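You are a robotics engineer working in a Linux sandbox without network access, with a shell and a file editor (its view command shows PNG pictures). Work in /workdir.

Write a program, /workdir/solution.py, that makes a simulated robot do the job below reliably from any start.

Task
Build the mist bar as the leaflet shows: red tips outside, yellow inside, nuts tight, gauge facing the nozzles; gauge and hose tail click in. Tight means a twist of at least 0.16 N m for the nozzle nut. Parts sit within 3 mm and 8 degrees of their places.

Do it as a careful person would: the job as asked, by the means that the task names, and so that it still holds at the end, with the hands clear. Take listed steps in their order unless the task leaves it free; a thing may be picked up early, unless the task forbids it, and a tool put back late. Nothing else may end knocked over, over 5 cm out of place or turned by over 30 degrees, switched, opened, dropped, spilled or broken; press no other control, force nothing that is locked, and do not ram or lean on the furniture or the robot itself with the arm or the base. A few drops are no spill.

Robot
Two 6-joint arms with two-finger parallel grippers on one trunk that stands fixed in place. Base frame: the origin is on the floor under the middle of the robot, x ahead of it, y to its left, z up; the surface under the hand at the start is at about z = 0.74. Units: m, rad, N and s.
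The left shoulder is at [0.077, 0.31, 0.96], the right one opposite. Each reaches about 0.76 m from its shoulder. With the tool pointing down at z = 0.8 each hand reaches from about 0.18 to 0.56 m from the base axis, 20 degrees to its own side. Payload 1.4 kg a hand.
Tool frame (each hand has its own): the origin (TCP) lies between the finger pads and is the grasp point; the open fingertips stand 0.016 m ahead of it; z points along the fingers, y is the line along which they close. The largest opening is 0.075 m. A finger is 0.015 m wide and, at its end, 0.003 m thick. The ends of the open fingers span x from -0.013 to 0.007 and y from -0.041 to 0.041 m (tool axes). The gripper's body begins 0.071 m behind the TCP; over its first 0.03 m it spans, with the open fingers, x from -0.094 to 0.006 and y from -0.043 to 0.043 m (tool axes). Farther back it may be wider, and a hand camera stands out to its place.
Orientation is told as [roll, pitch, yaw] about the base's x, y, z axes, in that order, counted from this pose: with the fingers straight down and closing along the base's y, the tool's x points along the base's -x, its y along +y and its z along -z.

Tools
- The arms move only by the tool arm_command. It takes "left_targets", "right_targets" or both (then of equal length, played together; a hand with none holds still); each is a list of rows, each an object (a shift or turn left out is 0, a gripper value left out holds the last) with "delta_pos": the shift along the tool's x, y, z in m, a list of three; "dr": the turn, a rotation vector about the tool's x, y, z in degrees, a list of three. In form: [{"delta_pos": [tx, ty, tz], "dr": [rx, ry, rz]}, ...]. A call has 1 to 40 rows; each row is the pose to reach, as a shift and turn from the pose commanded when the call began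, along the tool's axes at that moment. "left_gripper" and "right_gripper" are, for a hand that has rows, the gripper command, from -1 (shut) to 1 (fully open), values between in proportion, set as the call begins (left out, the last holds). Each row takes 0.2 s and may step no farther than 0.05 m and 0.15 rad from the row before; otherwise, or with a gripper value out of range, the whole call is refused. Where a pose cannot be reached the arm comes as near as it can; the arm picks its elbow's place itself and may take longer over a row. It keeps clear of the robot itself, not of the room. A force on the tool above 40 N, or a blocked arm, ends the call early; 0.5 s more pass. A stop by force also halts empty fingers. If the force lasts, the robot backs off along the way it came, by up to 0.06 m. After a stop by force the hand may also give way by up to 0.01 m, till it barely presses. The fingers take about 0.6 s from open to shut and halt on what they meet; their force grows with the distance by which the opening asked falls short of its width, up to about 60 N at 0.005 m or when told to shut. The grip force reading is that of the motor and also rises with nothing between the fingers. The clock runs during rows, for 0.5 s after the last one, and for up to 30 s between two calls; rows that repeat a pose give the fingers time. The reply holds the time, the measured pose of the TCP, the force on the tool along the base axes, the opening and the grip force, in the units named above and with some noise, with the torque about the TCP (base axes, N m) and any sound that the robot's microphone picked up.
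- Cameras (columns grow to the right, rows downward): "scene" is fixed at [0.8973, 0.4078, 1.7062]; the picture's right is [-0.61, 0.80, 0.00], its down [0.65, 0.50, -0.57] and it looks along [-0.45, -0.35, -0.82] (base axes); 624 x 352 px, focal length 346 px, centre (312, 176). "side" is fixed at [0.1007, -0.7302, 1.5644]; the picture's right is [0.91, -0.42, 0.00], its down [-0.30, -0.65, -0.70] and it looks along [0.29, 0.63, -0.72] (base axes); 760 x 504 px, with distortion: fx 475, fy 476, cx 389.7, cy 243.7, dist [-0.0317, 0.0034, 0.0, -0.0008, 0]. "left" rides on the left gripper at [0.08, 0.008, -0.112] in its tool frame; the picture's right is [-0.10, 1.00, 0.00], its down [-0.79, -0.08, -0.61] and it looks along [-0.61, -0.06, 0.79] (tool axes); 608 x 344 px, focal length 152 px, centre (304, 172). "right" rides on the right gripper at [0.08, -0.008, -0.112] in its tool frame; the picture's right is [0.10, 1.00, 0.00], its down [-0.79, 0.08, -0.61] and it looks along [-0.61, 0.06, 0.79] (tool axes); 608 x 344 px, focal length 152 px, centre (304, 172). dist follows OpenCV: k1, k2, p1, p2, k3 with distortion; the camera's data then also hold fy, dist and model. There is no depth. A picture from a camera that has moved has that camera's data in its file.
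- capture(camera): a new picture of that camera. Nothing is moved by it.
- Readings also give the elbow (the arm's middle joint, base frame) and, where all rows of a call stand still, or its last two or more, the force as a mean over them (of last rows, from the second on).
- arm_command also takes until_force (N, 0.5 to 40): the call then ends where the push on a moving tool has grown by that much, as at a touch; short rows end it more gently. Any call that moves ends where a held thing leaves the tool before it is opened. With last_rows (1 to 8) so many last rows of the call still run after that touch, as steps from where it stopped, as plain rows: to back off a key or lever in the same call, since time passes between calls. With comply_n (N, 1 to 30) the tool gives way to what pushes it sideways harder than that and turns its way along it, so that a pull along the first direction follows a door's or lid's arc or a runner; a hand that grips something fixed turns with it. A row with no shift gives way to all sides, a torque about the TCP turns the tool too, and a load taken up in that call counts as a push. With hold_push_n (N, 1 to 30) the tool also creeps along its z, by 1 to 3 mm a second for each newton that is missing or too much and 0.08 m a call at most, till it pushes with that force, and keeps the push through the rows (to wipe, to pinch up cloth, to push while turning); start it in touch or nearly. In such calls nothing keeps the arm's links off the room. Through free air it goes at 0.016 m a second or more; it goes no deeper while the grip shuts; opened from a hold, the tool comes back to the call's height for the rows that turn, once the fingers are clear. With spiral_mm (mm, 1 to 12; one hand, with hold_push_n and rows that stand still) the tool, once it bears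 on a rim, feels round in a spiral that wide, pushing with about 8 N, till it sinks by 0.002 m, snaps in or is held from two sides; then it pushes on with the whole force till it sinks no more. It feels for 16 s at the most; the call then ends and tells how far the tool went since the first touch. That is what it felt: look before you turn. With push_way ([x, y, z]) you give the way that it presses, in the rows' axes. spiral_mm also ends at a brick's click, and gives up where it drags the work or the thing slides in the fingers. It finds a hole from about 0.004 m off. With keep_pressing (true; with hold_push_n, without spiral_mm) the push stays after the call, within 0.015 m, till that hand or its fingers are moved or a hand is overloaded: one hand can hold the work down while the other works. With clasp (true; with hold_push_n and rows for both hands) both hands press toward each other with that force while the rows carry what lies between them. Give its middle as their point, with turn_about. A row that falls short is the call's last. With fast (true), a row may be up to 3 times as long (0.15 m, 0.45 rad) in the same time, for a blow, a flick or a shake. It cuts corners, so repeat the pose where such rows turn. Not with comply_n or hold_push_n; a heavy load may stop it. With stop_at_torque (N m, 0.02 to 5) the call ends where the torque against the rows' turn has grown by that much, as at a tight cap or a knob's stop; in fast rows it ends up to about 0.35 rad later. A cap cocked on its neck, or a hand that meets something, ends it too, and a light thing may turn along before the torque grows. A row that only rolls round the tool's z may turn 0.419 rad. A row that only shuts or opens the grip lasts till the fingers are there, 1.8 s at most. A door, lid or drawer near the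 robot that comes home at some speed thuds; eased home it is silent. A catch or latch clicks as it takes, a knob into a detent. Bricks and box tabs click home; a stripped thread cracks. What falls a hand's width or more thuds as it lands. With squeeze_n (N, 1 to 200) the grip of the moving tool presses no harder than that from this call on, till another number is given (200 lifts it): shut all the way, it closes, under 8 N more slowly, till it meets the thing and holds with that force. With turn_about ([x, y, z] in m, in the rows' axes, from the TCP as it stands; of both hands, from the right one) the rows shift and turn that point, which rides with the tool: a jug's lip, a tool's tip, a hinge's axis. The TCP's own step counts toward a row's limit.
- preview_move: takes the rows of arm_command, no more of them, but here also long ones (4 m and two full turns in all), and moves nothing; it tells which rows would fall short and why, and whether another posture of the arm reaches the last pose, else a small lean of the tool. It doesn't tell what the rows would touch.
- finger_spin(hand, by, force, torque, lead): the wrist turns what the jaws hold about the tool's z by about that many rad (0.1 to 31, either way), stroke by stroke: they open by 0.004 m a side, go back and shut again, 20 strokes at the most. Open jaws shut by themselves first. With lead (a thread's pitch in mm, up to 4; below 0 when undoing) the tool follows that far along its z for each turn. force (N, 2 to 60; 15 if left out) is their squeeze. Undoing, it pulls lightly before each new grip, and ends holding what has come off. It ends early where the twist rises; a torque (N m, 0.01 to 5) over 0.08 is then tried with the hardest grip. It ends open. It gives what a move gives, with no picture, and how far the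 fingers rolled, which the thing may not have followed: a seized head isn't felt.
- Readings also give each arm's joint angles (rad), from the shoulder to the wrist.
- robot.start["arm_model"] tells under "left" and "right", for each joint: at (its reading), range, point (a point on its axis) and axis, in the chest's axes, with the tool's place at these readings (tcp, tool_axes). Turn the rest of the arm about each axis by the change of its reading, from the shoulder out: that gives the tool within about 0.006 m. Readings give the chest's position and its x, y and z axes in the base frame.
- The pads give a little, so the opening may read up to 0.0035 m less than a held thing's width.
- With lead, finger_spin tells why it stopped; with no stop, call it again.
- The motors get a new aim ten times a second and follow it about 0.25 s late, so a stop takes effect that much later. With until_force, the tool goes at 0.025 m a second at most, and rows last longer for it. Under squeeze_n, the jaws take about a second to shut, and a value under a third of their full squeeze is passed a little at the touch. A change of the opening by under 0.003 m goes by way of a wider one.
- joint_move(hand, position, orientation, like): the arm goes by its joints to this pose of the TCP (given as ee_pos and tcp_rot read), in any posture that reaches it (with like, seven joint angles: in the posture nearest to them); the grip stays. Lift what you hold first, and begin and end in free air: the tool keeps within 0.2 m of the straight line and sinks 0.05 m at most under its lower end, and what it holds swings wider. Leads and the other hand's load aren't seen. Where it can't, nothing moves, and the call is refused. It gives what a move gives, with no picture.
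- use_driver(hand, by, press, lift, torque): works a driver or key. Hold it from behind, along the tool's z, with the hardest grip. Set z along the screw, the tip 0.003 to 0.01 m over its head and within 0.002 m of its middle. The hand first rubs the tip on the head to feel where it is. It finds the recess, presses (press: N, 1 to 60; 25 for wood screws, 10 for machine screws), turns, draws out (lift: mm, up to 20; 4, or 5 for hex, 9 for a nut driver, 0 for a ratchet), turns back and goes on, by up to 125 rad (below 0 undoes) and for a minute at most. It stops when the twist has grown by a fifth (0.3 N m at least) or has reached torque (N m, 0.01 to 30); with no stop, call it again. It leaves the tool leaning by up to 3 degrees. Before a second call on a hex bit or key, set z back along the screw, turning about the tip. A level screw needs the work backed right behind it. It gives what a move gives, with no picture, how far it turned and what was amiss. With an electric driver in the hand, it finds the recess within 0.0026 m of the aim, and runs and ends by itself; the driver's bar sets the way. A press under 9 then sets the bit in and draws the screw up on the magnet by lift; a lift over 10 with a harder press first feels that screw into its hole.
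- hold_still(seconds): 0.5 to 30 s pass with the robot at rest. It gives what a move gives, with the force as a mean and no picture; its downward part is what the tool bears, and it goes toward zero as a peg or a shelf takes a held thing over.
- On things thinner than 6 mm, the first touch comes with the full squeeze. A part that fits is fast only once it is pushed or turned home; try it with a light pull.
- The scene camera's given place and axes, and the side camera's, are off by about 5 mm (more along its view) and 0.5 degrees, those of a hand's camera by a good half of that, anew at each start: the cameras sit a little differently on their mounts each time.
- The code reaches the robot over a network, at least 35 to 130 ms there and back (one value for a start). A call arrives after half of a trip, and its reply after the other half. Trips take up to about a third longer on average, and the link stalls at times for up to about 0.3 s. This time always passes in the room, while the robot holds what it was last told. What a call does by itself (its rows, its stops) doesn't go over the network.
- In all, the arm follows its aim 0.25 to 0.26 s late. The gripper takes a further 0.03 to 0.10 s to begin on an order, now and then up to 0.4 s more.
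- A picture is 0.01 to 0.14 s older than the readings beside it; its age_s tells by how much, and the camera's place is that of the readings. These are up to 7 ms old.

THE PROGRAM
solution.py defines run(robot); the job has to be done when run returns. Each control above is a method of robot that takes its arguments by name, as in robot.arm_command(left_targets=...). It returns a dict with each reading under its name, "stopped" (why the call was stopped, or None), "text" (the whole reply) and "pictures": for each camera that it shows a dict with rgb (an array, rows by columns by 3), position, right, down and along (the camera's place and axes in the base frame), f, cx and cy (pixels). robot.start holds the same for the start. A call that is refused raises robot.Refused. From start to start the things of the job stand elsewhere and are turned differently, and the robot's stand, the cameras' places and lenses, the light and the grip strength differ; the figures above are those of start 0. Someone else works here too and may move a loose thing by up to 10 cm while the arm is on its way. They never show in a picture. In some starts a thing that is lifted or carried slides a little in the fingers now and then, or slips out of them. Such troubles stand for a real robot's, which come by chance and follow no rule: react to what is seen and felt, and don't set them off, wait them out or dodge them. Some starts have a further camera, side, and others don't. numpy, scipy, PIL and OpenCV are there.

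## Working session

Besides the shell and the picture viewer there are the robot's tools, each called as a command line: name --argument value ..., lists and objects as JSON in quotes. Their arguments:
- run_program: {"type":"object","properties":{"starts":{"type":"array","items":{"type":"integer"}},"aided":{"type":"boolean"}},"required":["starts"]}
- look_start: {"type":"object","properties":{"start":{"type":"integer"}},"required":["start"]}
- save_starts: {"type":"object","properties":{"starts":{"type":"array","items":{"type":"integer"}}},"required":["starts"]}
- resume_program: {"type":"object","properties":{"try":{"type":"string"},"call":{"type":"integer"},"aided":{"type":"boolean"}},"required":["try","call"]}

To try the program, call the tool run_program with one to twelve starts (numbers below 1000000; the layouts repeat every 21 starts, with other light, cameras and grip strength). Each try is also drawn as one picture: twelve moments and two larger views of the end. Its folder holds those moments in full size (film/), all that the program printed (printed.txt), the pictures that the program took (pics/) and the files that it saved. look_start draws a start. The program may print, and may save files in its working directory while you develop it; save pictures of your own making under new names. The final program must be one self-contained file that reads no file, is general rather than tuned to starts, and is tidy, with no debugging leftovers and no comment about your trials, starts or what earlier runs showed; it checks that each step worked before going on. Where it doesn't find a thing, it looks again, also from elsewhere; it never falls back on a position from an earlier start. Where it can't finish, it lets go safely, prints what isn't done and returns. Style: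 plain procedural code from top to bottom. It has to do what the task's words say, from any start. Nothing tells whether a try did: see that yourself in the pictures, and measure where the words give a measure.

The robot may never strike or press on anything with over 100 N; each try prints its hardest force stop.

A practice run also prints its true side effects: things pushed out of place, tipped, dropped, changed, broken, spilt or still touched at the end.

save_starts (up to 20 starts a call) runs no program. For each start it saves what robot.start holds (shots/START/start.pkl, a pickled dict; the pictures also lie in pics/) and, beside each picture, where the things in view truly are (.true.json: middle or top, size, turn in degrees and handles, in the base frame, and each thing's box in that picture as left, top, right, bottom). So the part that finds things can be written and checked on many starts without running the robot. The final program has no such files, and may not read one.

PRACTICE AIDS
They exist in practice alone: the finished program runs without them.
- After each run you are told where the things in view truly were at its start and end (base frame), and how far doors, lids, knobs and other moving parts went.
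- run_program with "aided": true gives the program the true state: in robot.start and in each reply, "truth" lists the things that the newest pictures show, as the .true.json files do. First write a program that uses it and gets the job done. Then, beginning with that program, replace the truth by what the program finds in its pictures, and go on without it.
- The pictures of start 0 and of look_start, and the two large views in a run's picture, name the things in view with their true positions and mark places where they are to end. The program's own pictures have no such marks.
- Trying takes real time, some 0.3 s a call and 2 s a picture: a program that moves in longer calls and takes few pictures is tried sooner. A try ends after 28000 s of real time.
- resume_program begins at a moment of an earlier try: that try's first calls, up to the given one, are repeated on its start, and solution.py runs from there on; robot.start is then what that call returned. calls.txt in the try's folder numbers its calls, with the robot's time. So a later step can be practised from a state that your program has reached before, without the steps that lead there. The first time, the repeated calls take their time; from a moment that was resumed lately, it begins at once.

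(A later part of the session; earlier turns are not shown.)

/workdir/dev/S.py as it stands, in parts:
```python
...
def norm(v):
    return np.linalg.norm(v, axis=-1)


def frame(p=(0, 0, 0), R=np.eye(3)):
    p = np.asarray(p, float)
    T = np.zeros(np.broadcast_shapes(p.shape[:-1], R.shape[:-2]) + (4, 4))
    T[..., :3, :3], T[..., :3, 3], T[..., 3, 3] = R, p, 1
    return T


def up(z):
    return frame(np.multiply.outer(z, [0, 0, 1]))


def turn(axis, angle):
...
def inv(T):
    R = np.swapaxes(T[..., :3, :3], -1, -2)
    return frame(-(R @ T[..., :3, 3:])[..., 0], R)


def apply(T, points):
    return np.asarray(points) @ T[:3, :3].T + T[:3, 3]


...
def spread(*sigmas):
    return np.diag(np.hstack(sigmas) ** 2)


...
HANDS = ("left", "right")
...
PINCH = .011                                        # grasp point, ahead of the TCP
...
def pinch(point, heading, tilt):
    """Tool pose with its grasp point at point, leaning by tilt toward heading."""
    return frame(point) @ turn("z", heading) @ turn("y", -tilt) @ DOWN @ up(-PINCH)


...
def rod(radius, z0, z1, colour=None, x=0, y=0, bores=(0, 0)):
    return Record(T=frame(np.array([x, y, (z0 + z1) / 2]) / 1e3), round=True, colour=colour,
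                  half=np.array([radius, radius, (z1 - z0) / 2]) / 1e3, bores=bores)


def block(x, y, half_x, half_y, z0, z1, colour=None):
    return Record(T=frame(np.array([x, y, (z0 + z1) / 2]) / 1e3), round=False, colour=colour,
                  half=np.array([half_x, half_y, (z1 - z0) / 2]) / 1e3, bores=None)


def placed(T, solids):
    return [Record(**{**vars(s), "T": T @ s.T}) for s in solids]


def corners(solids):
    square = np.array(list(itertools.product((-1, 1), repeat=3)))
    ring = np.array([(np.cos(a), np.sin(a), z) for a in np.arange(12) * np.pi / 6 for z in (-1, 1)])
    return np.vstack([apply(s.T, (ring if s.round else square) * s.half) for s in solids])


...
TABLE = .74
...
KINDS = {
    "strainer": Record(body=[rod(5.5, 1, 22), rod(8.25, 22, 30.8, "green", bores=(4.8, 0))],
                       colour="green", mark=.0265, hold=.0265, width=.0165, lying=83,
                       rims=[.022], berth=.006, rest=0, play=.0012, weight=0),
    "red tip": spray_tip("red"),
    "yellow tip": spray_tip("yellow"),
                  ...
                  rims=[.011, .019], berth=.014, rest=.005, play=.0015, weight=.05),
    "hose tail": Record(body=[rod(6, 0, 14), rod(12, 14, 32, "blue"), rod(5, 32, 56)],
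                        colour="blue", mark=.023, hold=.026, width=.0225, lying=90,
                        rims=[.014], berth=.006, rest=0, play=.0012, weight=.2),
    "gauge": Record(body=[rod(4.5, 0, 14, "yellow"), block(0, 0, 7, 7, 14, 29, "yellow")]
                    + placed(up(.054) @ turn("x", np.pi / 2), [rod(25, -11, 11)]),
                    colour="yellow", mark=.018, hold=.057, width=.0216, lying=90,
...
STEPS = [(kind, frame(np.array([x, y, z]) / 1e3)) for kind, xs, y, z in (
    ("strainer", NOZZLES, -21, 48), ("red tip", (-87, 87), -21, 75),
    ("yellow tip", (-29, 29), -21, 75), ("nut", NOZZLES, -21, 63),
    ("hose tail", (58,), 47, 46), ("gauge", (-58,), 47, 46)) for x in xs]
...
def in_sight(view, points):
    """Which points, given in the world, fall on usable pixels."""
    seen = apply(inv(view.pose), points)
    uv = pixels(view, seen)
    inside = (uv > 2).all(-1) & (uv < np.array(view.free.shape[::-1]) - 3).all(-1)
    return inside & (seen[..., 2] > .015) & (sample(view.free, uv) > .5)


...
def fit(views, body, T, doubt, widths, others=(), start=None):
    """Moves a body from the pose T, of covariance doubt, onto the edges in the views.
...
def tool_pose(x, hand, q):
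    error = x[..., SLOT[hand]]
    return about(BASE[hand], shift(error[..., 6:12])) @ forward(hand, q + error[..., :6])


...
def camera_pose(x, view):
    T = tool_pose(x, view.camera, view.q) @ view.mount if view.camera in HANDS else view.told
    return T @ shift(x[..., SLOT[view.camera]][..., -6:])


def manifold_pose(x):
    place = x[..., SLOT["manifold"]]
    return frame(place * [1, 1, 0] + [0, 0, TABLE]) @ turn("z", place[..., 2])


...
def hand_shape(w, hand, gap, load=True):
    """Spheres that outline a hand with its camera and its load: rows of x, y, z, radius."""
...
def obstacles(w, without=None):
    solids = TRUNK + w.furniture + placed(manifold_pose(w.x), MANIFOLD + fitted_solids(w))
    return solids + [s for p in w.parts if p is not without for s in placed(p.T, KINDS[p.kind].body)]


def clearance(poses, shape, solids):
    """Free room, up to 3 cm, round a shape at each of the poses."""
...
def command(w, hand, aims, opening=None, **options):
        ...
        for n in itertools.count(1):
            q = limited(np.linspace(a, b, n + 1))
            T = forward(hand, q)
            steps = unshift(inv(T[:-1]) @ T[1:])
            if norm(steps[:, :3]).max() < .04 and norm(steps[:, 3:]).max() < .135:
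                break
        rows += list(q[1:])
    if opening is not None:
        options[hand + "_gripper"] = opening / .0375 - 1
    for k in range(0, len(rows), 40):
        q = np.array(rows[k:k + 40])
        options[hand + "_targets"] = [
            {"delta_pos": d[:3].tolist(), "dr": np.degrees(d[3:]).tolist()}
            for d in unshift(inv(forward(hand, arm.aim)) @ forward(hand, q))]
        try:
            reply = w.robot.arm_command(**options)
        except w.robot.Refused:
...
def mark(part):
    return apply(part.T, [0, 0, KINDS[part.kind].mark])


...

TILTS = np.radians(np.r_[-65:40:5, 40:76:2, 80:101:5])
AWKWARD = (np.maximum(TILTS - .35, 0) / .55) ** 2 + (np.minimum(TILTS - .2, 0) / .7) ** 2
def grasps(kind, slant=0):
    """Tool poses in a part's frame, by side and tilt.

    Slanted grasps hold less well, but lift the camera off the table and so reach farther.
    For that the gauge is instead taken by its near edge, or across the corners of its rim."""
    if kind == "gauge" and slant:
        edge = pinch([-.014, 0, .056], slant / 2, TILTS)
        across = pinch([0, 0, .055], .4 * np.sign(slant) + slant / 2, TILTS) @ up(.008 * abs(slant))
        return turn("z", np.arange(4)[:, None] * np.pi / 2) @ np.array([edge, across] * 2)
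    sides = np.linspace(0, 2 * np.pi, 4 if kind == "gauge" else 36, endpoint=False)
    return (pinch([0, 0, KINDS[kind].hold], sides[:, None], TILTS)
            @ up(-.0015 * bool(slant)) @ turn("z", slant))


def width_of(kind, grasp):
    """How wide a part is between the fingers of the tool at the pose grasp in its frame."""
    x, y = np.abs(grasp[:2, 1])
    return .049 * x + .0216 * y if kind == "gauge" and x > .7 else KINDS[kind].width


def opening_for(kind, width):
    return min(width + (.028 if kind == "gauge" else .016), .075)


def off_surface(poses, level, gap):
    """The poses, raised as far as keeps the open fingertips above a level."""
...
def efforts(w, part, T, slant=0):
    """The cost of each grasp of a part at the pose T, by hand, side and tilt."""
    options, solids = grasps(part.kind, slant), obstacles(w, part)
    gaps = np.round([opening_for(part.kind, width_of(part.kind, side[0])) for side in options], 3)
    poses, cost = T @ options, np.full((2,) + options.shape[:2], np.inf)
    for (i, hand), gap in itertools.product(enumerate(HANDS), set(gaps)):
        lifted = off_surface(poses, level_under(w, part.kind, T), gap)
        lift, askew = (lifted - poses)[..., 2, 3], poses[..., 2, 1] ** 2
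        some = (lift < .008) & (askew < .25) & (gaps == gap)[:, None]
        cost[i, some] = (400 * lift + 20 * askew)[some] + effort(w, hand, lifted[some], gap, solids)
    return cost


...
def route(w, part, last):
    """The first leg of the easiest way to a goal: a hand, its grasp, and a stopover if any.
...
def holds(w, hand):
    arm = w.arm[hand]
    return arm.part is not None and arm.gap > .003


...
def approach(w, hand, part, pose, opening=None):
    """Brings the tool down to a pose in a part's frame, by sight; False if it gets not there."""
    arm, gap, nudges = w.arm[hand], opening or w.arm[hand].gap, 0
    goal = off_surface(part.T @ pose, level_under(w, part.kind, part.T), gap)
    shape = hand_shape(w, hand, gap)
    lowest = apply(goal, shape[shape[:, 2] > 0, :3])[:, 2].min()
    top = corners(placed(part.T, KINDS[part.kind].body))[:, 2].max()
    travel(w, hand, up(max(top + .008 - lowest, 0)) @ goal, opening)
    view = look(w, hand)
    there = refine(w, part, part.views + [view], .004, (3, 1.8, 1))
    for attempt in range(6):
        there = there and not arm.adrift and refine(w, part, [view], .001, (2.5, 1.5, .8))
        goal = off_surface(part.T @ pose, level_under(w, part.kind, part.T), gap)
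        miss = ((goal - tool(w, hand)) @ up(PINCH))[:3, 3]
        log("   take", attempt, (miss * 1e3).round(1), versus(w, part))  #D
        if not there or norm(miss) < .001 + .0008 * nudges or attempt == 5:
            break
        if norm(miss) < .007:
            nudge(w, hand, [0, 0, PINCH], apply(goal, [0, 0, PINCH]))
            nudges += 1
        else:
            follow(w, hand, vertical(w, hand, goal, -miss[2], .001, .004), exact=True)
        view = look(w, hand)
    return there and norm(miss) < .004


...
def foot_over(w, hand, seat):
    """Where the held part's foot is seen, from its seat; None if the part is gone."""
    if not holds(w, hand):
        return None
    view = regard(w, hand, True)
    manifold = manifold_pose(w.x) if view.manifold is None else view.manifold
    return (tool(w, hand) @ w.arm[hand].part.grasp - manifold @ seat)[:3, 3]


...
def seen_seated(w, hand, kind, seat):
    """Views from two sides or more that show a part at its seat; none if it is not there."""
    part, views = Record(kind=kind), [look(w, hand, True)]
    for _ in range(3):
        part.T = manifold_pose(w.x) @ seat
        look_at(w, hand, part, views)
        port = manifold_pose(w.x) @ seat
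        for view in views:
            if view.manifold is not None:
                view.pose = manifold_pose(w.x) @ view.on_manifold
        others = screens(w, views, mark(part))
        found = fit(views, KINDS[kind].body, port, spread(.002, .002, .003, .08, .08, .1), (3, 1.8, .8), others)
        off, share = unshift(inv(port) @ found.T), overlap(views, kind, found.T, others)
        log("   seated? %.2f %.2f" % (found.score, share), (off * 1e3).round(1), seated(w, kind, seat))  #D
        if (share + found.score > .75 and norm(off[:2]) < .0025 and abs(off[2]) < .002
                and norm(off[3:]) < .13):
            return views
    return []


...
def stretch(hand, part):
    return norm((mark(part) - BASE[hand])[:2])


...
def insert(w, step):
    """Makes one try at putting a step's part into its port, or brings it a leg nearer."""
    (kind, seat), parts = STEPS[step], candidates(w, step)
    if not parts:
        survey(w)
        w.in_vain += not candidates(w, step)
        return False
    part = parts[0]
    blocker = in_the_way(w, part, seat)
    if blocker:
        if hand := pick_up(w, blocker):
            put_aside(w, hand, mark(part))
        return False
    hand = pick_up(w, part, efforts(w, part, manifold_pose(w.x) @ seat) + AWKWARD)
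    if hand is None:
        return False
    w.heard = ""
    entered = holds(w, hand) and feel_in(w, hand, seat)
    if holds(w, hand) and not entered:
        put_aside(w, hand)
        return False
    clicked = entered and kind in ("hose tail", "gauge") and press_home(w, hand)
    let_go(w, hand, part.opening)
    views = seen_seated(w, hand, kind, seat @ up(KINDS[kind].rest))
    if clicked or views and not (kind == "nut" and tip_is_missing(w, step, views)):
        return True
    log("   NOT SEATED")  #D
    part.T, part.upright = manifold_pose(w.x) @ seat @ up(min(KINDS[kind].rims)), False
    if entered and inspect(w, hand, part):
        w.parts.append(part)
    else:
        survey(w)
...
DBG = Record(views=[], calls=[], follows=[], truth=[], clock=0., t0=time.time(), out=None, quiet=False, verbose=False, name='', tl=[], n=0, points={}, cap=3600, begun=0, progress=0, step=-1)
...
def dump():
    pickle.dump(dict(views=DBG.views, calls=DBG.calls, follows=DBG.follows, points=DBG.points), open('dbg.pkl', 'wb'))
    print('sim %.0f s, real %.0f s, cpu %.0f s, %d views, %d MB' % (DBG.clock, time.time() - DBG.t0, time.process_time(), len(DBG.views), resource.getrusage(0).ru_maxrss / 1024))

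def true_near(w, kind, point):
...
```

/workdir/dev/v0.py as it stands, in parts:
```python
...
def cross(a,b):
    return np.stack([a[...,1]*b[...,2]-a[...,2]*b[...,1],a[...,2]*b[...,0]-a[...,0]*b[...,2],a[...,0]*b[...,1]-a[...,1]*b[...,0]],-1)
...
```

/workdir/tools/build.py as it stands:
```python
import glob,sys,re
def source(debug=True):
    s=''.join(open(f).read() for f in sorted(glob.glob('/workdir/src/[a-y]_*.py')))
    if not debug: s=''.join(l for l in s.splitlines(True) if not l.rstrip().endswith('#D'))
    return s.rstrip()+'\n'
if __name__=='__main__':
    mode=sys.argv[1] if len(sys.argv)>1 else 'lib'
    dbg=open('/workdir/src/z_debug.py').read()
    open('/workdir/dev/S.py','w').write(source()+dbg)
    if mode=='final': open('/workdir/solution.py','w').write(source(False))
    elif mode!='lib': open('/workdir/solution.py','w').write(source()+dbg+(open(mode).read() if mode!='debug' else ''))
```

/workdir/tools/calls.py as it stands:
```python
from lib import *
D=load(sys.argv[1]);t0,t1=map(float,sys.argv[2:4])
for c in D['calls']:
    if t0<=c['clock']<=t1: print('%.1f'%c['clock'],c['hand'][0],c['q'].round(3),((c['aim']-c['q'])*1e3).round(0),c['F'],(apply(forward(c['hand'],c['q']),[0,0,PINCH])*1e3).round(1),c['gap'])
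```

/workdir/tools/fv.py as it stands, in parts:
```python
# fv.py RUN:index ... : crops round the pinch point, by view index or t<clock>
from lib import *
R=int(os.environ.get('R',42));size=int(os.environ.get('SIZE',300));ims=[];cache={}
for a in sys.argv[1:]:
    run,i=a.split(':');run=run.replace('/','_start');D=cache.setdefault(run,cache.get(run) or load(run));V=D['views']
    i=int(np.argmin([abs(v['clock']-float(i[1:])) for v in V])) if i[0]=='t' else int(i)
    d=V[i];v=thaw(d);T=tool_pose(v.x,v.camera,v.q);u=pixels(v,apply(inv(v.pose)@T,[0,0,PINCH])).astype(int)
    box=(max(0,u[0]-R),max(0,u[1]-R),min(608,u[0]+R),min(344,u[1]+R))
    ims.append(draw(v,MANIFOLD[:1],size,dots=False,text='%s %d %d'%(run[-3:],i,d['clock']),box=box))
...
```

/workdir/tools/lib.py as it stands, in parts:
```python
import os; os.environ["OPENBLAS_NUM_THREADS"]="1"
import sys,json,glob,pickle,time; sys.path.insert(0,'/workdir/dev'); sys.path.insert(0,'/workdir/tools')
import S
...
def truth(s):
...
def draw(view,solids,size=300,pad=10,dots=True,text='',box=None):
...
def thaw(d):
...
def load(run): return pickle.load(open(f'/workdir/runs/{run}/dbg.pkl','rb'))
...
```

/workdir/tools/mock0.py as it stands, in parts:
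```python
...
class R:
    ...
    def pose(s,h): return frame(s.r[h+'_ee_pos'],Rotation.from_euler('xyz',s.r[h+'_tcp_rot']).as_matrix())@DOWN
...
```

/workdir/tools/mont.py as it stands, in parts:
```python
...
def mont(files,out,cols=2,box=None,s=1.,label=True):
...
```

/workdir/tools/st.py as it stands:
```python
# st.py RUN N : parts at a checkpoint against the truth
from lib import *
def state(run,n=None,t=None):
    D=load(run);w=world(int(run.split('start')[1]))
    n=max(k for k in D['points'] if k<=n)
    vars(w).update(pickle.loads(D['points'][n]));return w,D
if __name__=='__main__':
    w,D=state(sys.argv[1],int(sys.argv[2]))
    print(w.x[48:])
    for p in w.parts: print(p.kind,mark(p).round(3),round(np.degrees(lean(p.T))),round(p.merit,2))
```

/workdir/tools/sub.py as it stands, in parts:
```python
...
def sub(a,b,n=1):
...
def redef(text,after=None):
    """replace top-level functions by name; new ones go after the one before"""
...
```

View /workdir/v/a.png

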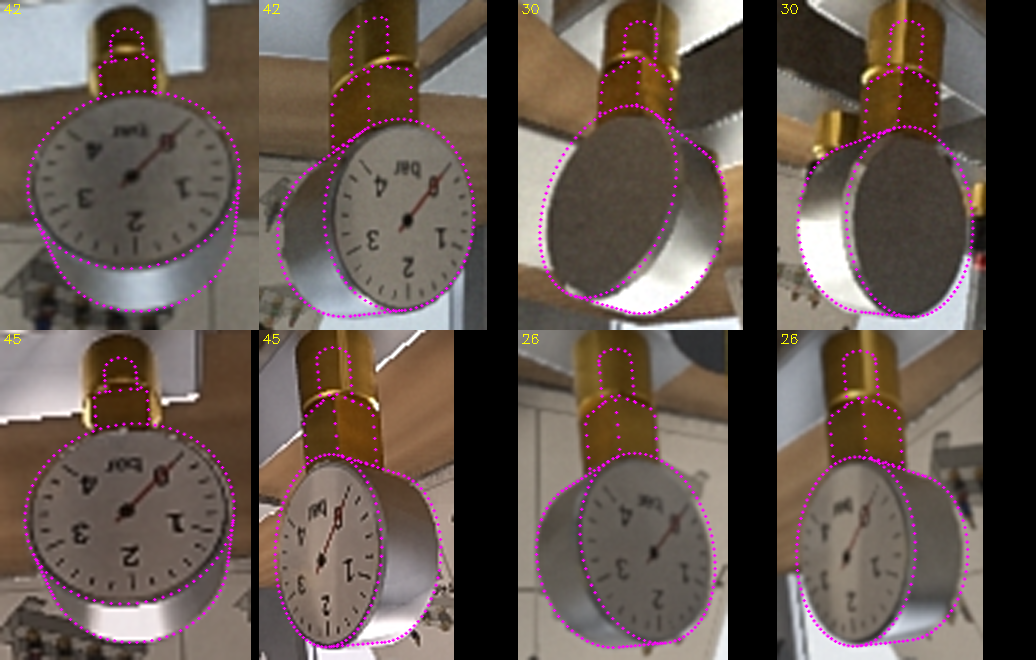

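```bash
cd /workdir; cat > /tmp/e.py <<'EOF'
import sys; sys.path.insert(0,'/workdir/tools')
from sub import *
sub("TILTS = np.radians(np.r_[-65:40:5, 40:76:2, 80:101:5])","TILTS = np.radians(np.r_[-120:-60:10, -65:40:5, 40:80:2, 80:100:5, 100:160:8])")
sub('''    sides = np.linspace(0, 2 * np.pi, 4 if kind == "gauge" else 36, endpoint=False)
    return (pinch([0, 0, KINDS[kind].hold], sides[:, None], TILTS)
            @ up(-.0015 * bool(slant)) @ turn("z", slant))
''','''    sides = np.linspace(0, 2 * np.pi, 4 if kind == "gauge" else 36, endpoint=False)
    by_flange = ("tip" in kind) & (np.abs(TILTS - .33) > 1.6)
    return (up(np.where(by_flange, .0052, KINDS[kind].hold)) @ pinch([0, 0, 0], sides[:, None], TILTS)
            @ up(-.0015 * bool(slant)) @ turn("z", slant))
''')
redef('''
def width_of(kind, grasp):
    """How wide a part is between the fingers of the tool at the poses grasp in its frame."""
    x, y = np.abs(grasp[..., 0, 1]), np.abs(grasp[..., 1, 1])
    if kind == "gauge":
        return np.where(x > .7, .049 * x + .0216 * y, .0216)[()]
    return np.where((grasp @ up(PINCH))[..., 2, 3] < .009, .017, KINDS[kind].width)[()]

def opening_for(kind, width):
    return np.minimum(width + (.028 if kind == "gauge" else .016), .075).round(3)
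''')
sub('''    gaps = np.round([opening_for(part.kind, width_of(part.kind, side[0])) for side in options], 3)
''','''    gaps = opening_for(part.kind, width_of(part.kind, options))
''')
sub("enumerate(HANDS), set(gaps))","enumerate(HANDS), np.unique(gaps))")
sub("(gaps == gap)[:, None]","(gaps == gap)")
sub('''options[hand + "_gripper"] = opening / .0375 - 1''','''options[hand + "_gripper"] = float(opening / .0375 - 1)''')
sub('''        if (share + found.score > .75 and norm(off[:2]) < .0025 and abs(off[2]) < .002
                and norm(off[3:]) < .13):
            return views
''','''        middle = apply(found.T, [0, 0, KINDS[kind].mark])
        sights = np.array([view.pose[:3, 3] for view in views]) - middle
        across = np.cross(middle - apply(port, [0, 0, KINDS[kind].mark]), sights)
        if (share + found.score > .75 and (norm(across) / norm(sights)).max() < .0014 + .0004 * len(views)
                and norm(off[3:]) < .07 * len(views)):
            return views
''')
sub('''    part = parts[0]
    blocker''','''    part, home = parts[0], seat @ up(KINDS[kind].rest)
    if (norm(mark(part) - apply(manifold_pose(w.x) @ home, [0, 0, KINDS[kind].mark])) < .012
            and kind != "nut" and seen_seated(w, min(HANDS, key=lambda h: stretch(h, part)), kind, home)):
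        return True
    blocker''')
sub("views = seen_seated(w, hand, kind, seat @ up(KINDS[kind].rest))","views = seen_seated(w, hand, kind, home)")
sub('''    """Where the held part's foot is seen, from its seat; None if the part is gone."""
    if not holds(w, hand):''','''    """Where the held part's foot is seen, from its seat; None if it is gone or has keeled over."""
    if w.arm[hand].gap < .89 * KINDS[w.arm[hand].part.kind].width:''')
EOF
python /tmp/e.py; python tools/build.py; cat > /tmp/r.py <<'EOF'
import sys; sys.path.insert(0,'/workdir/tools')
from st import *
for run,n,kind,step,i in (('028_start39',346,'red tip',5,0),('028_start58',653,'yellow tip',6,-1)):
    w,D=state(run,n)
    p=[p for p in w.parts if p.kind==kind and not p.upright][0]
    seat=STEPS[step][1];last=efforts(w, p, manifold_pose(w.x) @ seat) + AWKWARD;w.troubles=[]
    t=time.time();r=route(w,p,last);print(time.time()-t,width_of(kind,r.grasp))
EOF
python /tmp/r.py
```

```text
   0    route red tip left tilt 124 cost 1.6 13.2 slant 0.0 VIA [ 0.38  -0.066  0.758] 103
9.90216612815857 0.017
   0    route yellow tip right tilt 66 cost 3.3 5.6 slant 0.0 
0.1060338020324707 0.011
```

```bash
cd /workdir; python tools/calls.py 028_start58 1207 1220 | cut -c1-170; cat > /tmp/r.py <<'EOF'
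import sys; sys.path.insert(0,'/workdir/tools')
from st import *
w,D=state('028_start58',653)
d=[v for v in D['views'] if abs(v['clock']-1218)<1.5][0];w.x=d['x']
T=tool_pose(w.x,'right',d['q']);print(T.round(3),d['q'],d['gap'])
sh=hand_shape(w,'right',d['gap'],False);P=apply(T,sh[:,:3]);i=np.argsort(P[:,2]-sh[:,3])[:8];print(np.c_[sh[i],P[i,2]-sh[i,3]-TABLE])
p=[p for p in w.parts if not p.upright][0]
c=np.array([clearance(T[None],s[None],obstacles(w,p))[0] for s in sh]);i=np.argsort(c)[:14];print(np.c_[sh[i],c[i]])
EOF
python /tmp/r.py; R=70 SIZE=450 python tools/fv.py 028/58:t1218 028/58:t1280
```

```text
1207.3 r [ 0.792  1.059  1.234  1.203  0.408 -0.699] [ -2.  15.  -2.  -1. -12.  -9.] [0.3, 0.1, 0.4] [ 384.2 -108.5  772.5] 0.0272
1209.9 r [ 0.791  1.024  1.36   1.053  0.378 -0.78 ] [  7.  15.   5. -15.  -6.   6.] [-0.5, -0.8, 2.3] [ 381.  -109.3  752.1] 0.0272
1211.0 r [ 0.791  1.026  1.357  1.056  0.379 -0.78 ] [  3.  15.  -6. -16. -11.  -4.] [-2.3, -2.4, 1.6] [ 381.2 -109.3  752.1] 0.0272
1212.0 r [ 0.791  1.026  1.356  1.057  0.379 -0.78 ] [  3.  16.  -4. -20. -12.  -1.] [-0.7, -0.6, 1.9] [ 381.2 -109.2  752.2] 0.0272
1213.0 r [ 0.791  1.026  1.357  1.056  0.379 -0.78 ] [  3.  18.  -5. -20. -14.  -1.] [-1.5, -0.7, 2.8] [ 381.1 -109.4  752.1] 0.0272
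1214.0 r [ 0.791  1.027  1.356  1.057  0.379 -0.779] [  3.  17.  -3. -23. -15.  -2.] [0.3, -0.7, 2.9] [ 381.  -109.3  752. ] 0.0272
1215.0 r [ 0.791  1.025  1.358  1.055  0.378 -0.78 ] [  3.  21.  -7. -21. -15.   1.] [-1.5, -1.2, 3.4] [ 380.9 -109.2  751.9] 0.0272
1215.9 r [ 0.791  1.024  1.358  1.055  0.379 -0.781] [  3.  -0.  -4. -26. -18.  -0.] [-0.5, -0.7, 0.9] [ 381.3 -109.1  752.5] 0.0272
1216.9 r [ 0.791  1.026  1.357  1.056  0.377 -0.78 ] [  3.  21.  -4. -27. -18.  -1.] [-1.0, -0.9, 3.1] [ 380.9 -109.1  751.9] 0.0272
1217.9 r [ 0.791  1.025  1.356  1.057  0.381 -0.779] [  3.   0.  -4. -29.  -4.  -2.] [0.7, 1.9, 0.4] [ 381.5 -109.2  752.8] 0.0272
1219.3 r [ 0.792  1.028  1.352  1.061  0.378 -0.779] [  2.  16.  -6. -18.  -8.  -4.] [0.8, -0.4, 0.1] [ 381.  -108.9  752.4] 0.0272
[[-0.004 -1.    -0.024  0.379]
 [-0.879  0.015 -0.477 -0.12 ]
 [ 0.477  0.019 -0.879  0.761]
 [ 0.     0.     0.     1.   ]] [ 0.7912  1.026   1.3507  1.0558  0.3842 -0.7823] 0.0272
[[-0.004  -0.0166  0.016   0.      0.0044]
 [-0.004  -0.0136  0.016   0.      0.0045]
 [-0.004   0.0136  0.016   0.      0.005 ]
 [-0.004   0.0166  0.016   0.      0.005 ]
 [-0.0103 -0.0185  0.0099  0.0003  0.0064]
 [-0.0103 -0.0136  0.0099  0.0003  0.0065]
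 [ 0.0015 -0.0166  0.016   0.      0.007 ]
 [-0.0103  0.0136  0.0099  0.0003  0.007 ]]
[[ 0.007   0.0136  0.016   0.      0.0031]
 [-0.004  -0.0166  0.016   0.      0.0044]
 [-0.004  -0.0136  0.016   0.      0.0045]
 [-0.004   0.0136  0.016   0.      0.005 ]
 [-0.004   0.0166  0.016   0.      0.005 ]
 [ 0.007   0.0136  0.0099  0.0003  0.0057]
 [ 0.007   0.0166  0.016   0.      0.0059]
 [ 0.0015  0.0136  0.016   0.      0.0062]
 [-0.0103 -0.0185  0.0099  0.0003  0.0064]
 [-0.0103 -0.0136  0.0099  0.0003  0.0065]
 [ 0.0015 -0.0166  0.016   0.      0.007 ]
 [-0.0017  0.0136  0.0099  0.0003  0.007 ]
 [-0.0103  0.0136  0.0099  0.0003  0.007 ]
 [ 0.0015 -0.0136  0.016   0.      0.0071]]
```

View /workdir/v/a.png

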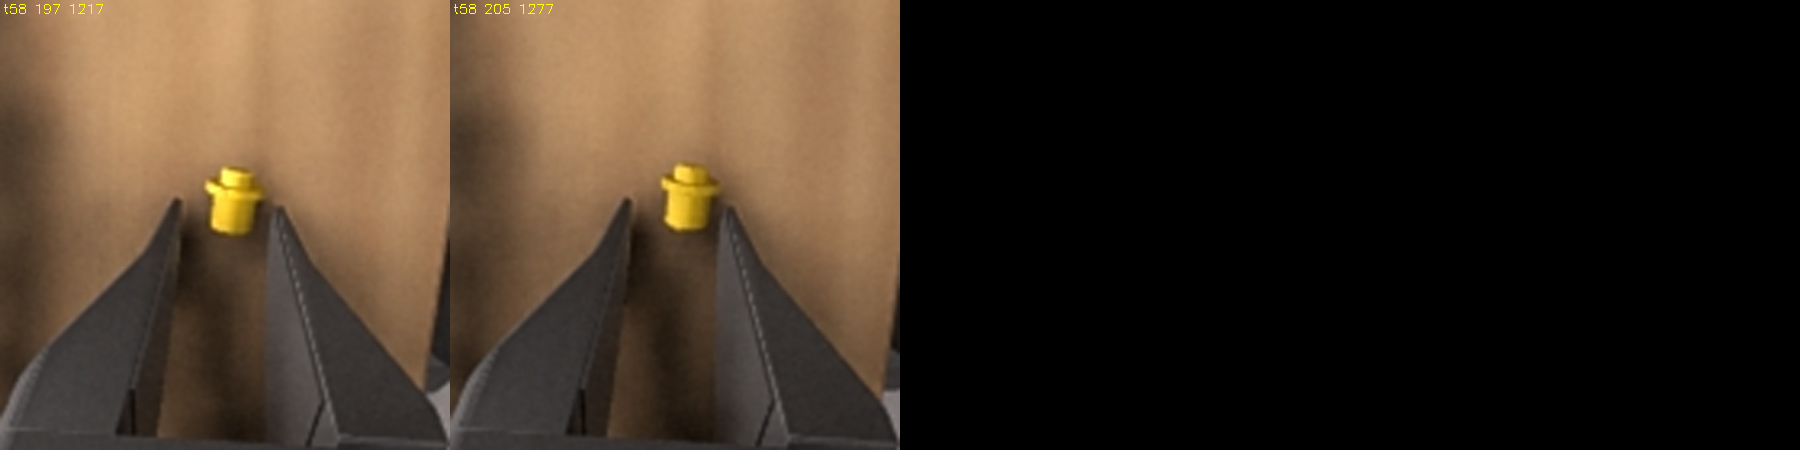

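```bash
cd /workdir; cat > /tmp/e.py <<'EOF'
import sys; sys.path.insert(0,'/workdir/tools')
from sub import *
sub('''        if not there or norm(miss) < .001 + .0008 * nudges or attempt == 5:''','''        if not there or norm(miss) < .001 * 1.7 ** nudges or attempt == 5:''')
sub('''    return there and norm(miss) < .004''','''    return there and norm(miss * [1, 1, .5]) < .004''')
EOF
python /tmp/e.py; python tools/build.py; W=170 tools/g 026_start50 274 440 "locate|route|refine|take|nudge"; W=170 tools/g 026_start8 274 425 "locate"
```

```text
 274 locate strainer 1.53 0.67 0.89 0 err [1.9 -1.3 4.9] tilt 0 yaw -109.0
 274 route gauge left tilt 68 cost 4.5 5.4 slant -0.02 
 282 locate gauge 1.31 0.53 0.79 0 err [3.8 -2.7 3.1] tilt 0 yaw 120.0
 290 locate gauge 1.25 0.48 0.76 1 err [7.2 -2.8 1.] tilt 0 yaw 120.0
 297 locate gauge 1.20 0.53 0.79 0 err [6.7 -3.7 1.8] tilt 0 yaw 120.0
 418 locate gauge 1.27 0.49 0.80 1 err [0.8 -2.6 3.9] tilt 0 yaw 120.0
 418 route gauge left tilt 70 cost 8.0 10.6 slant -0.35 
 424 refine gauge 0.44 0.79 [-1.3 0.6 -0.1]
 424 refine gauge 0.40 0.79 [2. 1.1 -0.4]
 424 take 0 [1.6 1. -44.] err [1.8 -0.8 3.4] tilt 0 yaw 120.0
 427 refine gauge 0.46 0.82 [3.1 0.8 -0.5]
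 427 take 1 [4. 0.8 -7.2] err [4.9 0. 2.8] tilt 0 yaw 120.0
 429 refine gauge 0.47 0.82 [1.4 0.6 0.4]
 429 take 2 [3.2 0.9 -8.] err [6.3 0.6 3.2] tilt 0 yaw 120.0
 430 refine gauge 0.45 0.69 [0.9 0.2 0.2]
 430 take 3 [8.5 -1.6 5.4] err [7.2 0.8 3.4] tilt 0 yaw 120.0
 432 refine gauge 0.47 0.73 [0.8 0.6 0.9]
 432 take 4 [7.9 -1.2 2.] err [8. 1.4 4.4] tilt 0 yaw 120.0
 434 refine gauge 0.48 0.74 [0.5 0.7 0.3]
 434 take 5 [8.2 -1.5 1.7] err [8.5 2.1 4.7] tilt 0 yaw 120.0
 274 locate strainer 1.59 0.72 0.90 0 err [1.7 -1.1 5.1] tilt 0 yaw -109.0
 283 locate gauge 1.29 0.50 0.81 1 err [0.8 -2.5 4.1] tilt 0 yaw 120.0
 290 locate gauge 1.34 0.54 0.80 1 err [6.6 -1.9 2.1] tilt 0 yaw 120.0
 298 locate gauge 1.24 0.58 0.82 1 err [4.6 -2.7 2.9] tilt 0 yaw 120.0
 418 locate gauge 1.38 0.59 0.79 0 err [7.8 -0.9 2.5] tilt 0 yaw 120.0
 425 locate gauge 1.26 0.59 0.83 1 err [5.7 -2.5 2.8] tilt 0 yaw 120.0
```

```bash
cd /workdir; cat > /tmp/r.py <<'EOF'
import sys; sys.path.insert(0,'/workdir/tools')
from st import *
DBG.quiet=True
ims=[]
for run,t0,t1 in [('026_start50',275,291),('026_start50',423,431)]:
    D=load(run);w,_=state(run,100)
    for d in [d for d in D['views'] if t0<d['clock']<t1][:4]:
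        v=thaw(d);w.x=v.x.copy();DBG.truth=v.truth
        t=true_near(w,'gauge',np.zeros(3))
        T=frame(t['c'])@up(-.0395)@turn('z',np.radians(120))
        f=fit([v],KINDS['gauge'].body,T,spread([.003]*3,.001,.001,.001),(3,1.8,1))
        print(((f.T-T)[:3,3]*1e3).round(1),f.score,v.pose[:3,3])
        ims+=[draw(v,placed(f.T,KINDS['gauge'].body),400,8,text='%d'%v.clock)]
mont(ims,'v/a.png',4)
EOF
python /tmp/r.py
```

```text
[ 8.3 -4.5  1.1] 0.5635058180972552 [0.621  0.2225 0.8223]
[ 1.7 -1.7  4.8] 0.5703768937406134 [0.6121 0.1794 0.872 ]
[ 5.5 -0.3  2.3] 0.561596488181152 [0.6168 0.1805 0.8266]
[ 2.1 -3.4  3.2] 0.5444603314898379 [0.6168 0.1796 0.8503]
[ 5.7 -0.   2.6] 0.5410772331120909 [0.6512 0.1713 0.8131]
[7.7 0.6 3.2] 0.5712411939352844 [0.6517 0.1676 0.7766]
[7.  1.1 3.2] 0.580723508214538 [0.654  0.169  0.7773]
[7.4 1.3 3.5] 0.5028911956692973 [0.6488 0.1733 0.7678]
```

View /workdir/v/a.png

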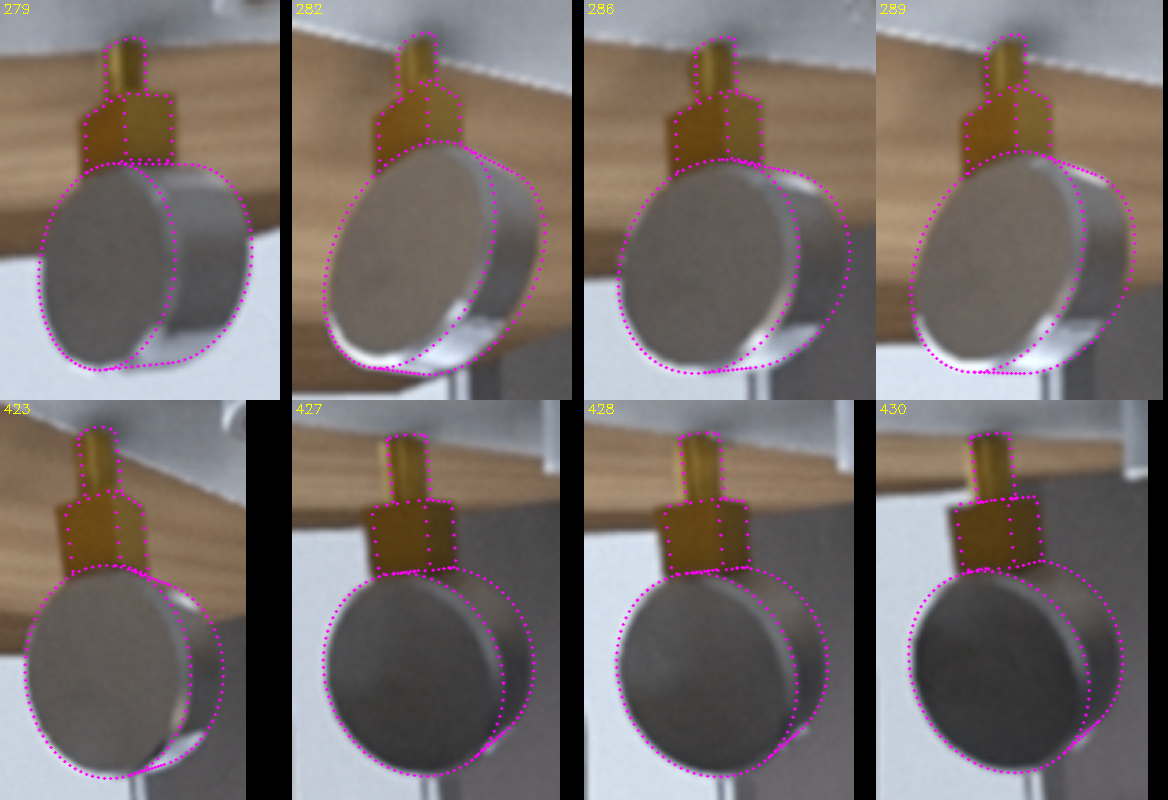

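```bash
cd /workdir; cat > tools/gm.py <<'EOF'
from st import *
DBG.quiet=True
S_=[]
for run in sorted(os.path.basename(r) for r in glob.glob('/workdir/runs/02[468]_start*')):
    D=load(run);n=0
    for d in D['views']:
        if d['camera'] not in HANDS or d['name'] not in('look_from_best','take','approach') or d.get('held'): continue
        g=[T for k,T in d['parts'] if k=='gauge'];t=[t for t in d['truth'] if 'gauge' in t['name']]
        if not g or not t or t[0]['tilt']>1: continue
        c=np.array(t[0]['centre']);pose=camera_pose(d['x'],Record(**d))
        if norm(c-pose[:3,3])>.19 or norm((g[0][:3,3]-c)[:2])>.02: continue
        v=thaw(d);T=frame(g[0][:3,3])@turn('z',np.radians(t[0]['yaw']))
        if in_sight(v,corners(placed(T,KINDS['gauge'].body))).mean()<.9: continue
        f=fit([v],KINDS['gauge'].body,T,spread([.003]*3,.005,.005,.005),(4,3,1.8,1))
        if f.score<.45 or n>=4: continue
        n+=1;e=apply(inv(f.T),v.pose[:3,3])
        v.maps={'yellow':v.maps['yellow']}
        S_.append((Record(**{k:getattr(v,k) for k in('K','pose','tones','maps','free','rgb')}),f.T,np.degrees(np.arctan2(e[1],e[0])),f.score))
print(len(S_));S_.sort(key=lambda s:s[2]);print([int(s[2]) for s in S_])
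pickle.dump(S_,open('/tmp/gm.pkl','wb'))
side=sorted(S_,key=lambda s:abs(np.sin(np.radians(s[2]))))[:8]
mont([draw(v,placed(T,KINDS['gauge'].body),400,8,dots=i%2,text='%d'%a) for i,(v,T,a,_) in enumerate(side)],'/workdir/v/a.png',4)
EOF
cd tools; python gm.py
```

```text
110
[-164, -164, -163, -157, -157, -157, -156, -153, -153, -153, -152, -141, -138, -137, -134, -131, -130, -125, -118, -118, -112, -103, -103, -103, -101, -100, -100, -99, -99, -98, -98, -97, -93, -93, -92, -92, -91, -90, -88, -88, -87, -86, -86, -86, -78, -70, -68, -66, -66, -61, -59, -47, -47, -46, -45, -44, -44, -11, -6, -4, -4, -4, -3, -2, -2, -2, -2, -2, 26, 41, 42, 42, 56, 56, 56, 56, 56, 56, 56, 56, 57, 57, 60, 64, 66, 67, 67, 67, 68, 68, 68, 82, 84, 84, 85, 85, 88, 98, 110, 110, 111, 113, 127, 156, 176, 176, 178, 178, 178, 179]
```

View /workdir/v/a.png

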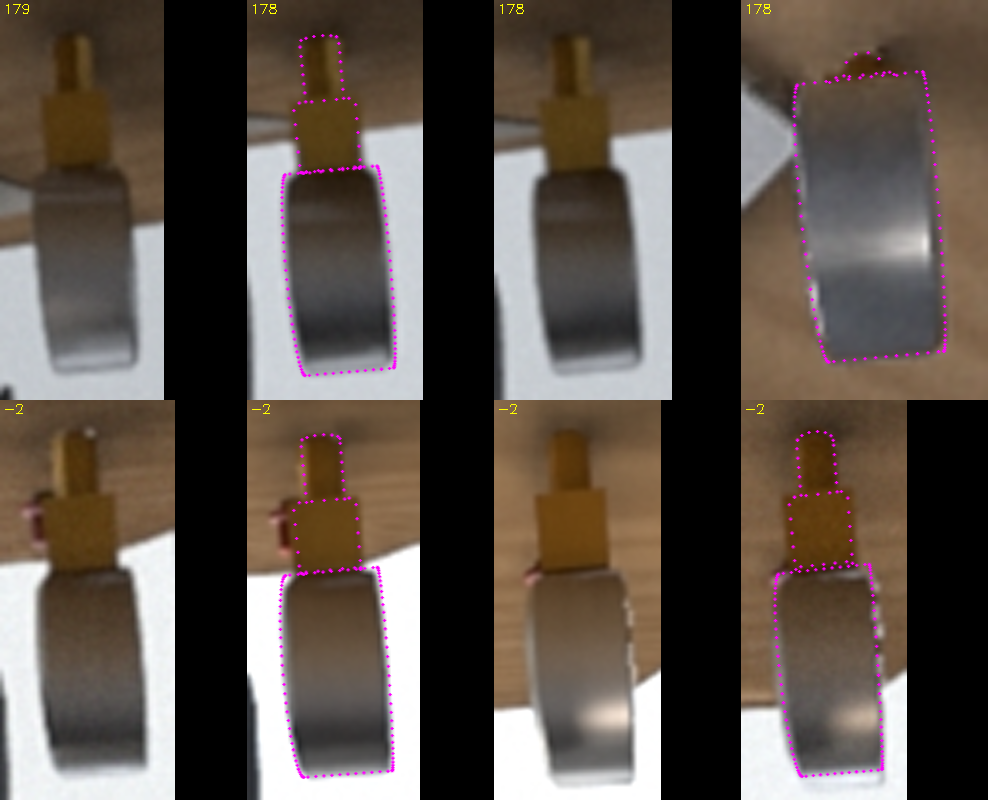

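```bash
cd /workdir; cat > tools/gm2.py <<'EOF'
from st import *
S_=pickle.load(open('/tmp/gm.pkl','rb'))[::2]
def body(p):
    r,t,b,z0,s,r2,t2=p
    return [rod(s,0,z0,'yellow'),block(0,0,b,b,z0,29.5,'yellow')]+placed(up(.054)@turn('x',np.pi/2),[rod(r,-t,t)]+([rod(r2,-t2,t2)] if r2 else []))
def score(p):
    B=body(p);F=[fit([v],B,T,spread([.003]*3,.005,.005,.02),(1.8,1,.6)) for v,T,a,_ in S_]
    d=[(f.T-T)[:3,3]@((T-v.pose)[:3,3])/norm((T-v.pose)[:3,3]) for f,(v,T,_,_) in zip(F,S_)]
    return np.mean([f.score for f in F]),np.mean(d)*1e3
for p,free in (([25,11,7,14,4.5,0,0],[1,2,3,4,0]),([25,9.5,7,14,4.5,23,11],[1,2,3,4,5,6,0])):
    p=np.array(p,float);best=score(p);print(p,best)
    for step in (.8,.4):
        for i in free:
            for sg in (1,-1):
                while True:
                    q=p.copy();q[i]+=sg*step;s=score(q)
                    if s[0]>best[0]+1e-4: p,best=q,s
                    else: break
        print(p,best,flush=True)
EOF
cd tools; time python gm2.py
```

```text
[25.  11.   7.  14.   4.5  0.   0. ] (np.float64(0.5225994578817656), np.float64(0.05828089981935761))
[25.  10.2  7.8 13.2  4.5  0.   0. ] (np.float64(0.5643110085957046), np.float64(-0.5108085573390126))
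[25.  10.6  7.8 13.2  4.5  0.   0. ] (np.float64(0.5673652497657466), np.float64(-0.13690170831265025))
[25.   9.5  7.  14.   4.5 23.  11. ] (np.float64(0.5614660317414019), np.float64(-1.9416718228481364))
[25.   9.5  7.8 14.   4.5 23.  11. ] (np.float64(0.5841179686839787), np.float64(-1.9359684580530674))
[25.   9.5  7.8 14.   4.5 23.  11. ] (np.float64(0.5841179686839787), np.float64(-1.9359684580530674))
real	0m22.558s
user	0m22.351s
sys	0m0.195s
```

```bash
cd /workdir; cat > /tmp/e.py <<'EOF'
import sys; sys.path.insert(0,'/workdir/tools')
from sub import *
sub('''block(0, 0, 7, 7, 14, 29, "yellow")]
                    + placed(up(.054) @ turn("x", np.pi / 2), [rod(25, -11, 11)]),''','''block(0, 0, 7.8, 7.8, 14, 29.5, "yellow")]
                    + placed(up(.054) @ turn("x", np.pi / 2), [rod(25, -9.5, 9.5), rod(23, -11, 11)]),''')
EOF
python /tmp/e.py; python tools/build.py; cat > tools/hm.py <<'EOF'
from st import *
DBG.quiet=True
S_=[];K='hose tail'
for run in sorted(os.path.basename(r) for r in glob.glob('/workdir/runs/02[48]_start*')):
    D=load(run);n=0
    for d in D['views']:
        if d['camera'] not in HANDS or d['name'] not in('look_from_best','take','approach') or d.get('held'): continue
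        g=[T for k,T in d['parts'] if k==K];t=[t for t in d['truth'] if K in t['name']]
        if not g or not t or t[0]['tilt']>1: continue
        c=np.array(t[0]['centre']);pose=camera_pose(d['x'],Record(**d))
        if norm(c-pose[:3,3])>.165 or norm((g[0][:3,3]-c)[:2])>.02: continue
        v=thaw(d);T=frame(g[0][:3,3])
        if in_sight(v,corners(placed(T,KINDS[K].body))).mean()<.9: continue
        f=fit([v],KINDS[K].body,T,spread([.003]*3,.005,.005,.005),(4,3,1.8,1))
        if f.score<.45 or n>=4: continue
        n+=1;e=apply(inv(f.T),v.pose[:3,3])
        v.maps={k:v.maps[k] for k in ('yellow','blue')}
        S_.append((Record(**{k:getattr(v,k) for k in('K','pose','tones','maps','free','rgb')}),f.T,e[2]/norm(e),f.score))
print(len(S_));S_.sort(key=lambda s:s[2])
def body(p,c=None):
    a,z0,b,z1,r,z2,f=p
    return [rod(a,f,z0,c),rod(b,z0,z1,'blue'),rod(r,z1,z2,c)]
def score(p,c):
    return np.mean([fit([v],body(p,c),T,spread([.002]*3,.005,.005,.02),(1.8,1,.6)).score for v,T,a,_ in S_])
p=np.array([6,14,12,32,5,56,0.]);c=None;best=score(p,c);print(best)
for step in (.8,.4):
    for i in range(7):
        for sg in (1,-1):
            while True:
                q=p.copy();q[i]+=sg*step;s=score(q,c)
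                if s>best+1e-4: p,best=q,s
                else: break
    print(p,best,flush=True)
mont([draw(v,placed(T,body(p)),330,8,dots=i%2,text='%.1f'%a) for i,(v,T,a,_) in enumerate(S_[:30:3])],'/workdir/v/a.png',5)
EOF
cd tools; python hm.py
```

```text
56
0.5238025834769979
[ 6.8 14.  12.  30.4  5.8 56.   0.8] 0.5790818692791042
[ 6.8 14.4 12.  30.8  5.4 56.4  0.8] 0.5897778778974211
```

View /workdir/v/a.png

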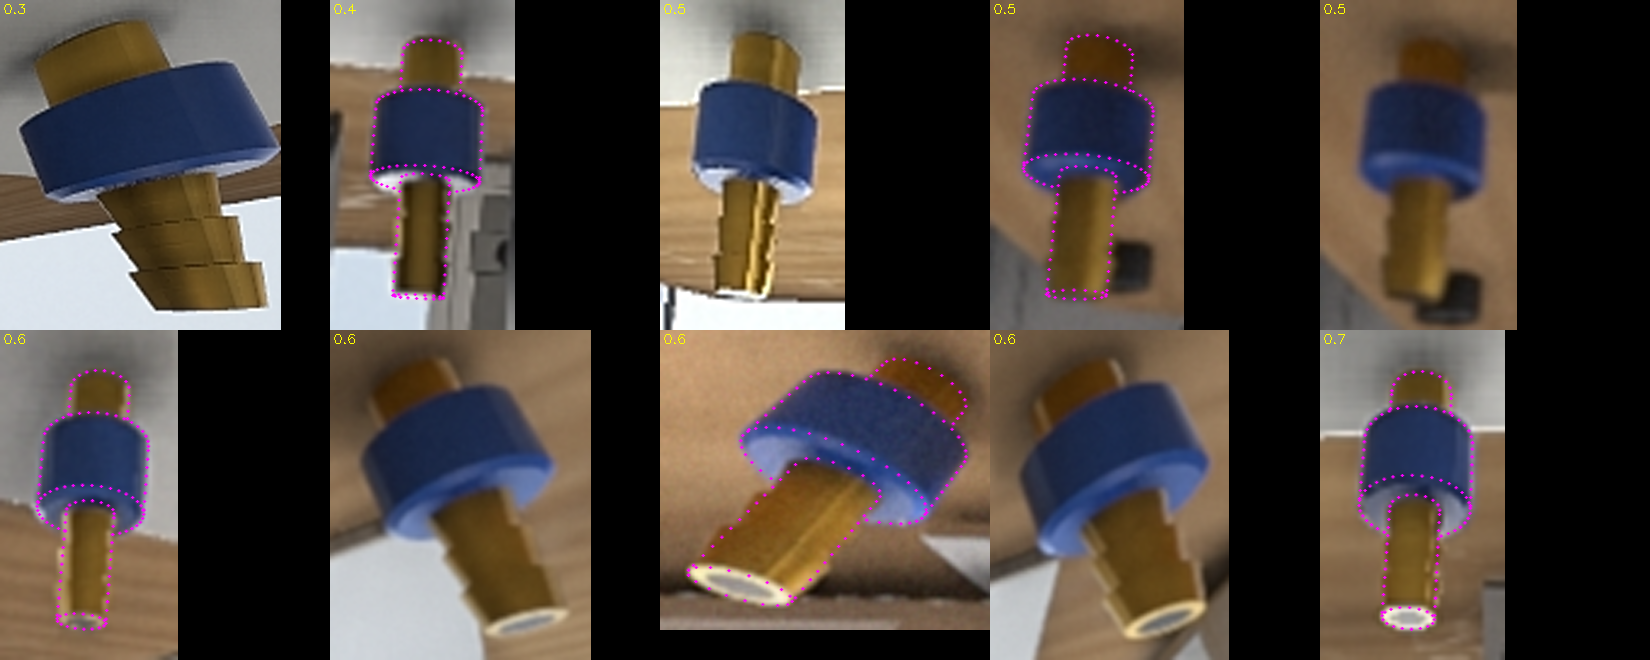

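```bash
cd /workdir/tools; python -c "
from lib import *
print({t['name']:t['size'] for t in truth(1)})"; sed -i 's/^p=np.array(\[6,14,12,32,5,56,0.\])/p=np.array([6.5,14,11.5,30.8,5.2,56,.6])/' hm.py; cd ..;  cat > /tmp/e.py <<'EOF'
import sys; sys.path.insert(0,'/workdir/tools')
from sub import *
sub('''[rod(6, 0, 14), rod(12, 14, 32, "blue"), rod(5, 32, 56)]''','''[rod(6.5, .6, 14), rod(11.5, 14, 30.8, "blue"), rod(5.2, 30.8, 56)]''')
EOF
python /tmp/e.py; python tools/build.py; cd tools; python hm.py
```

```text
{'mist bar manifold': [0.24, 0.134, 0.07], 'nozzle strainer': [0.017, 0.017, 0.031], 'red spray tip': [0.017, 0.017, 0.018], 'yellow spray tip': [0.017, 0.017, 0.018], 'nozzle nut': [0.029, 0.028, 0.022], 'pressure gauge': [0.05, 0.022, 0.079], 'hose tail': [0.024, 0.024, 0.056], 'white parts board': [0.256, 0.266, 0.021]}
56
0.5443852966068476
[ 6.5 14.8 12.3 30.8  5.2 56.   0.6] 0.5528479384199353
[ 6.9 14.4 11.9 30.4  5.6 55.6  1. ] 0.5892596012787857
```

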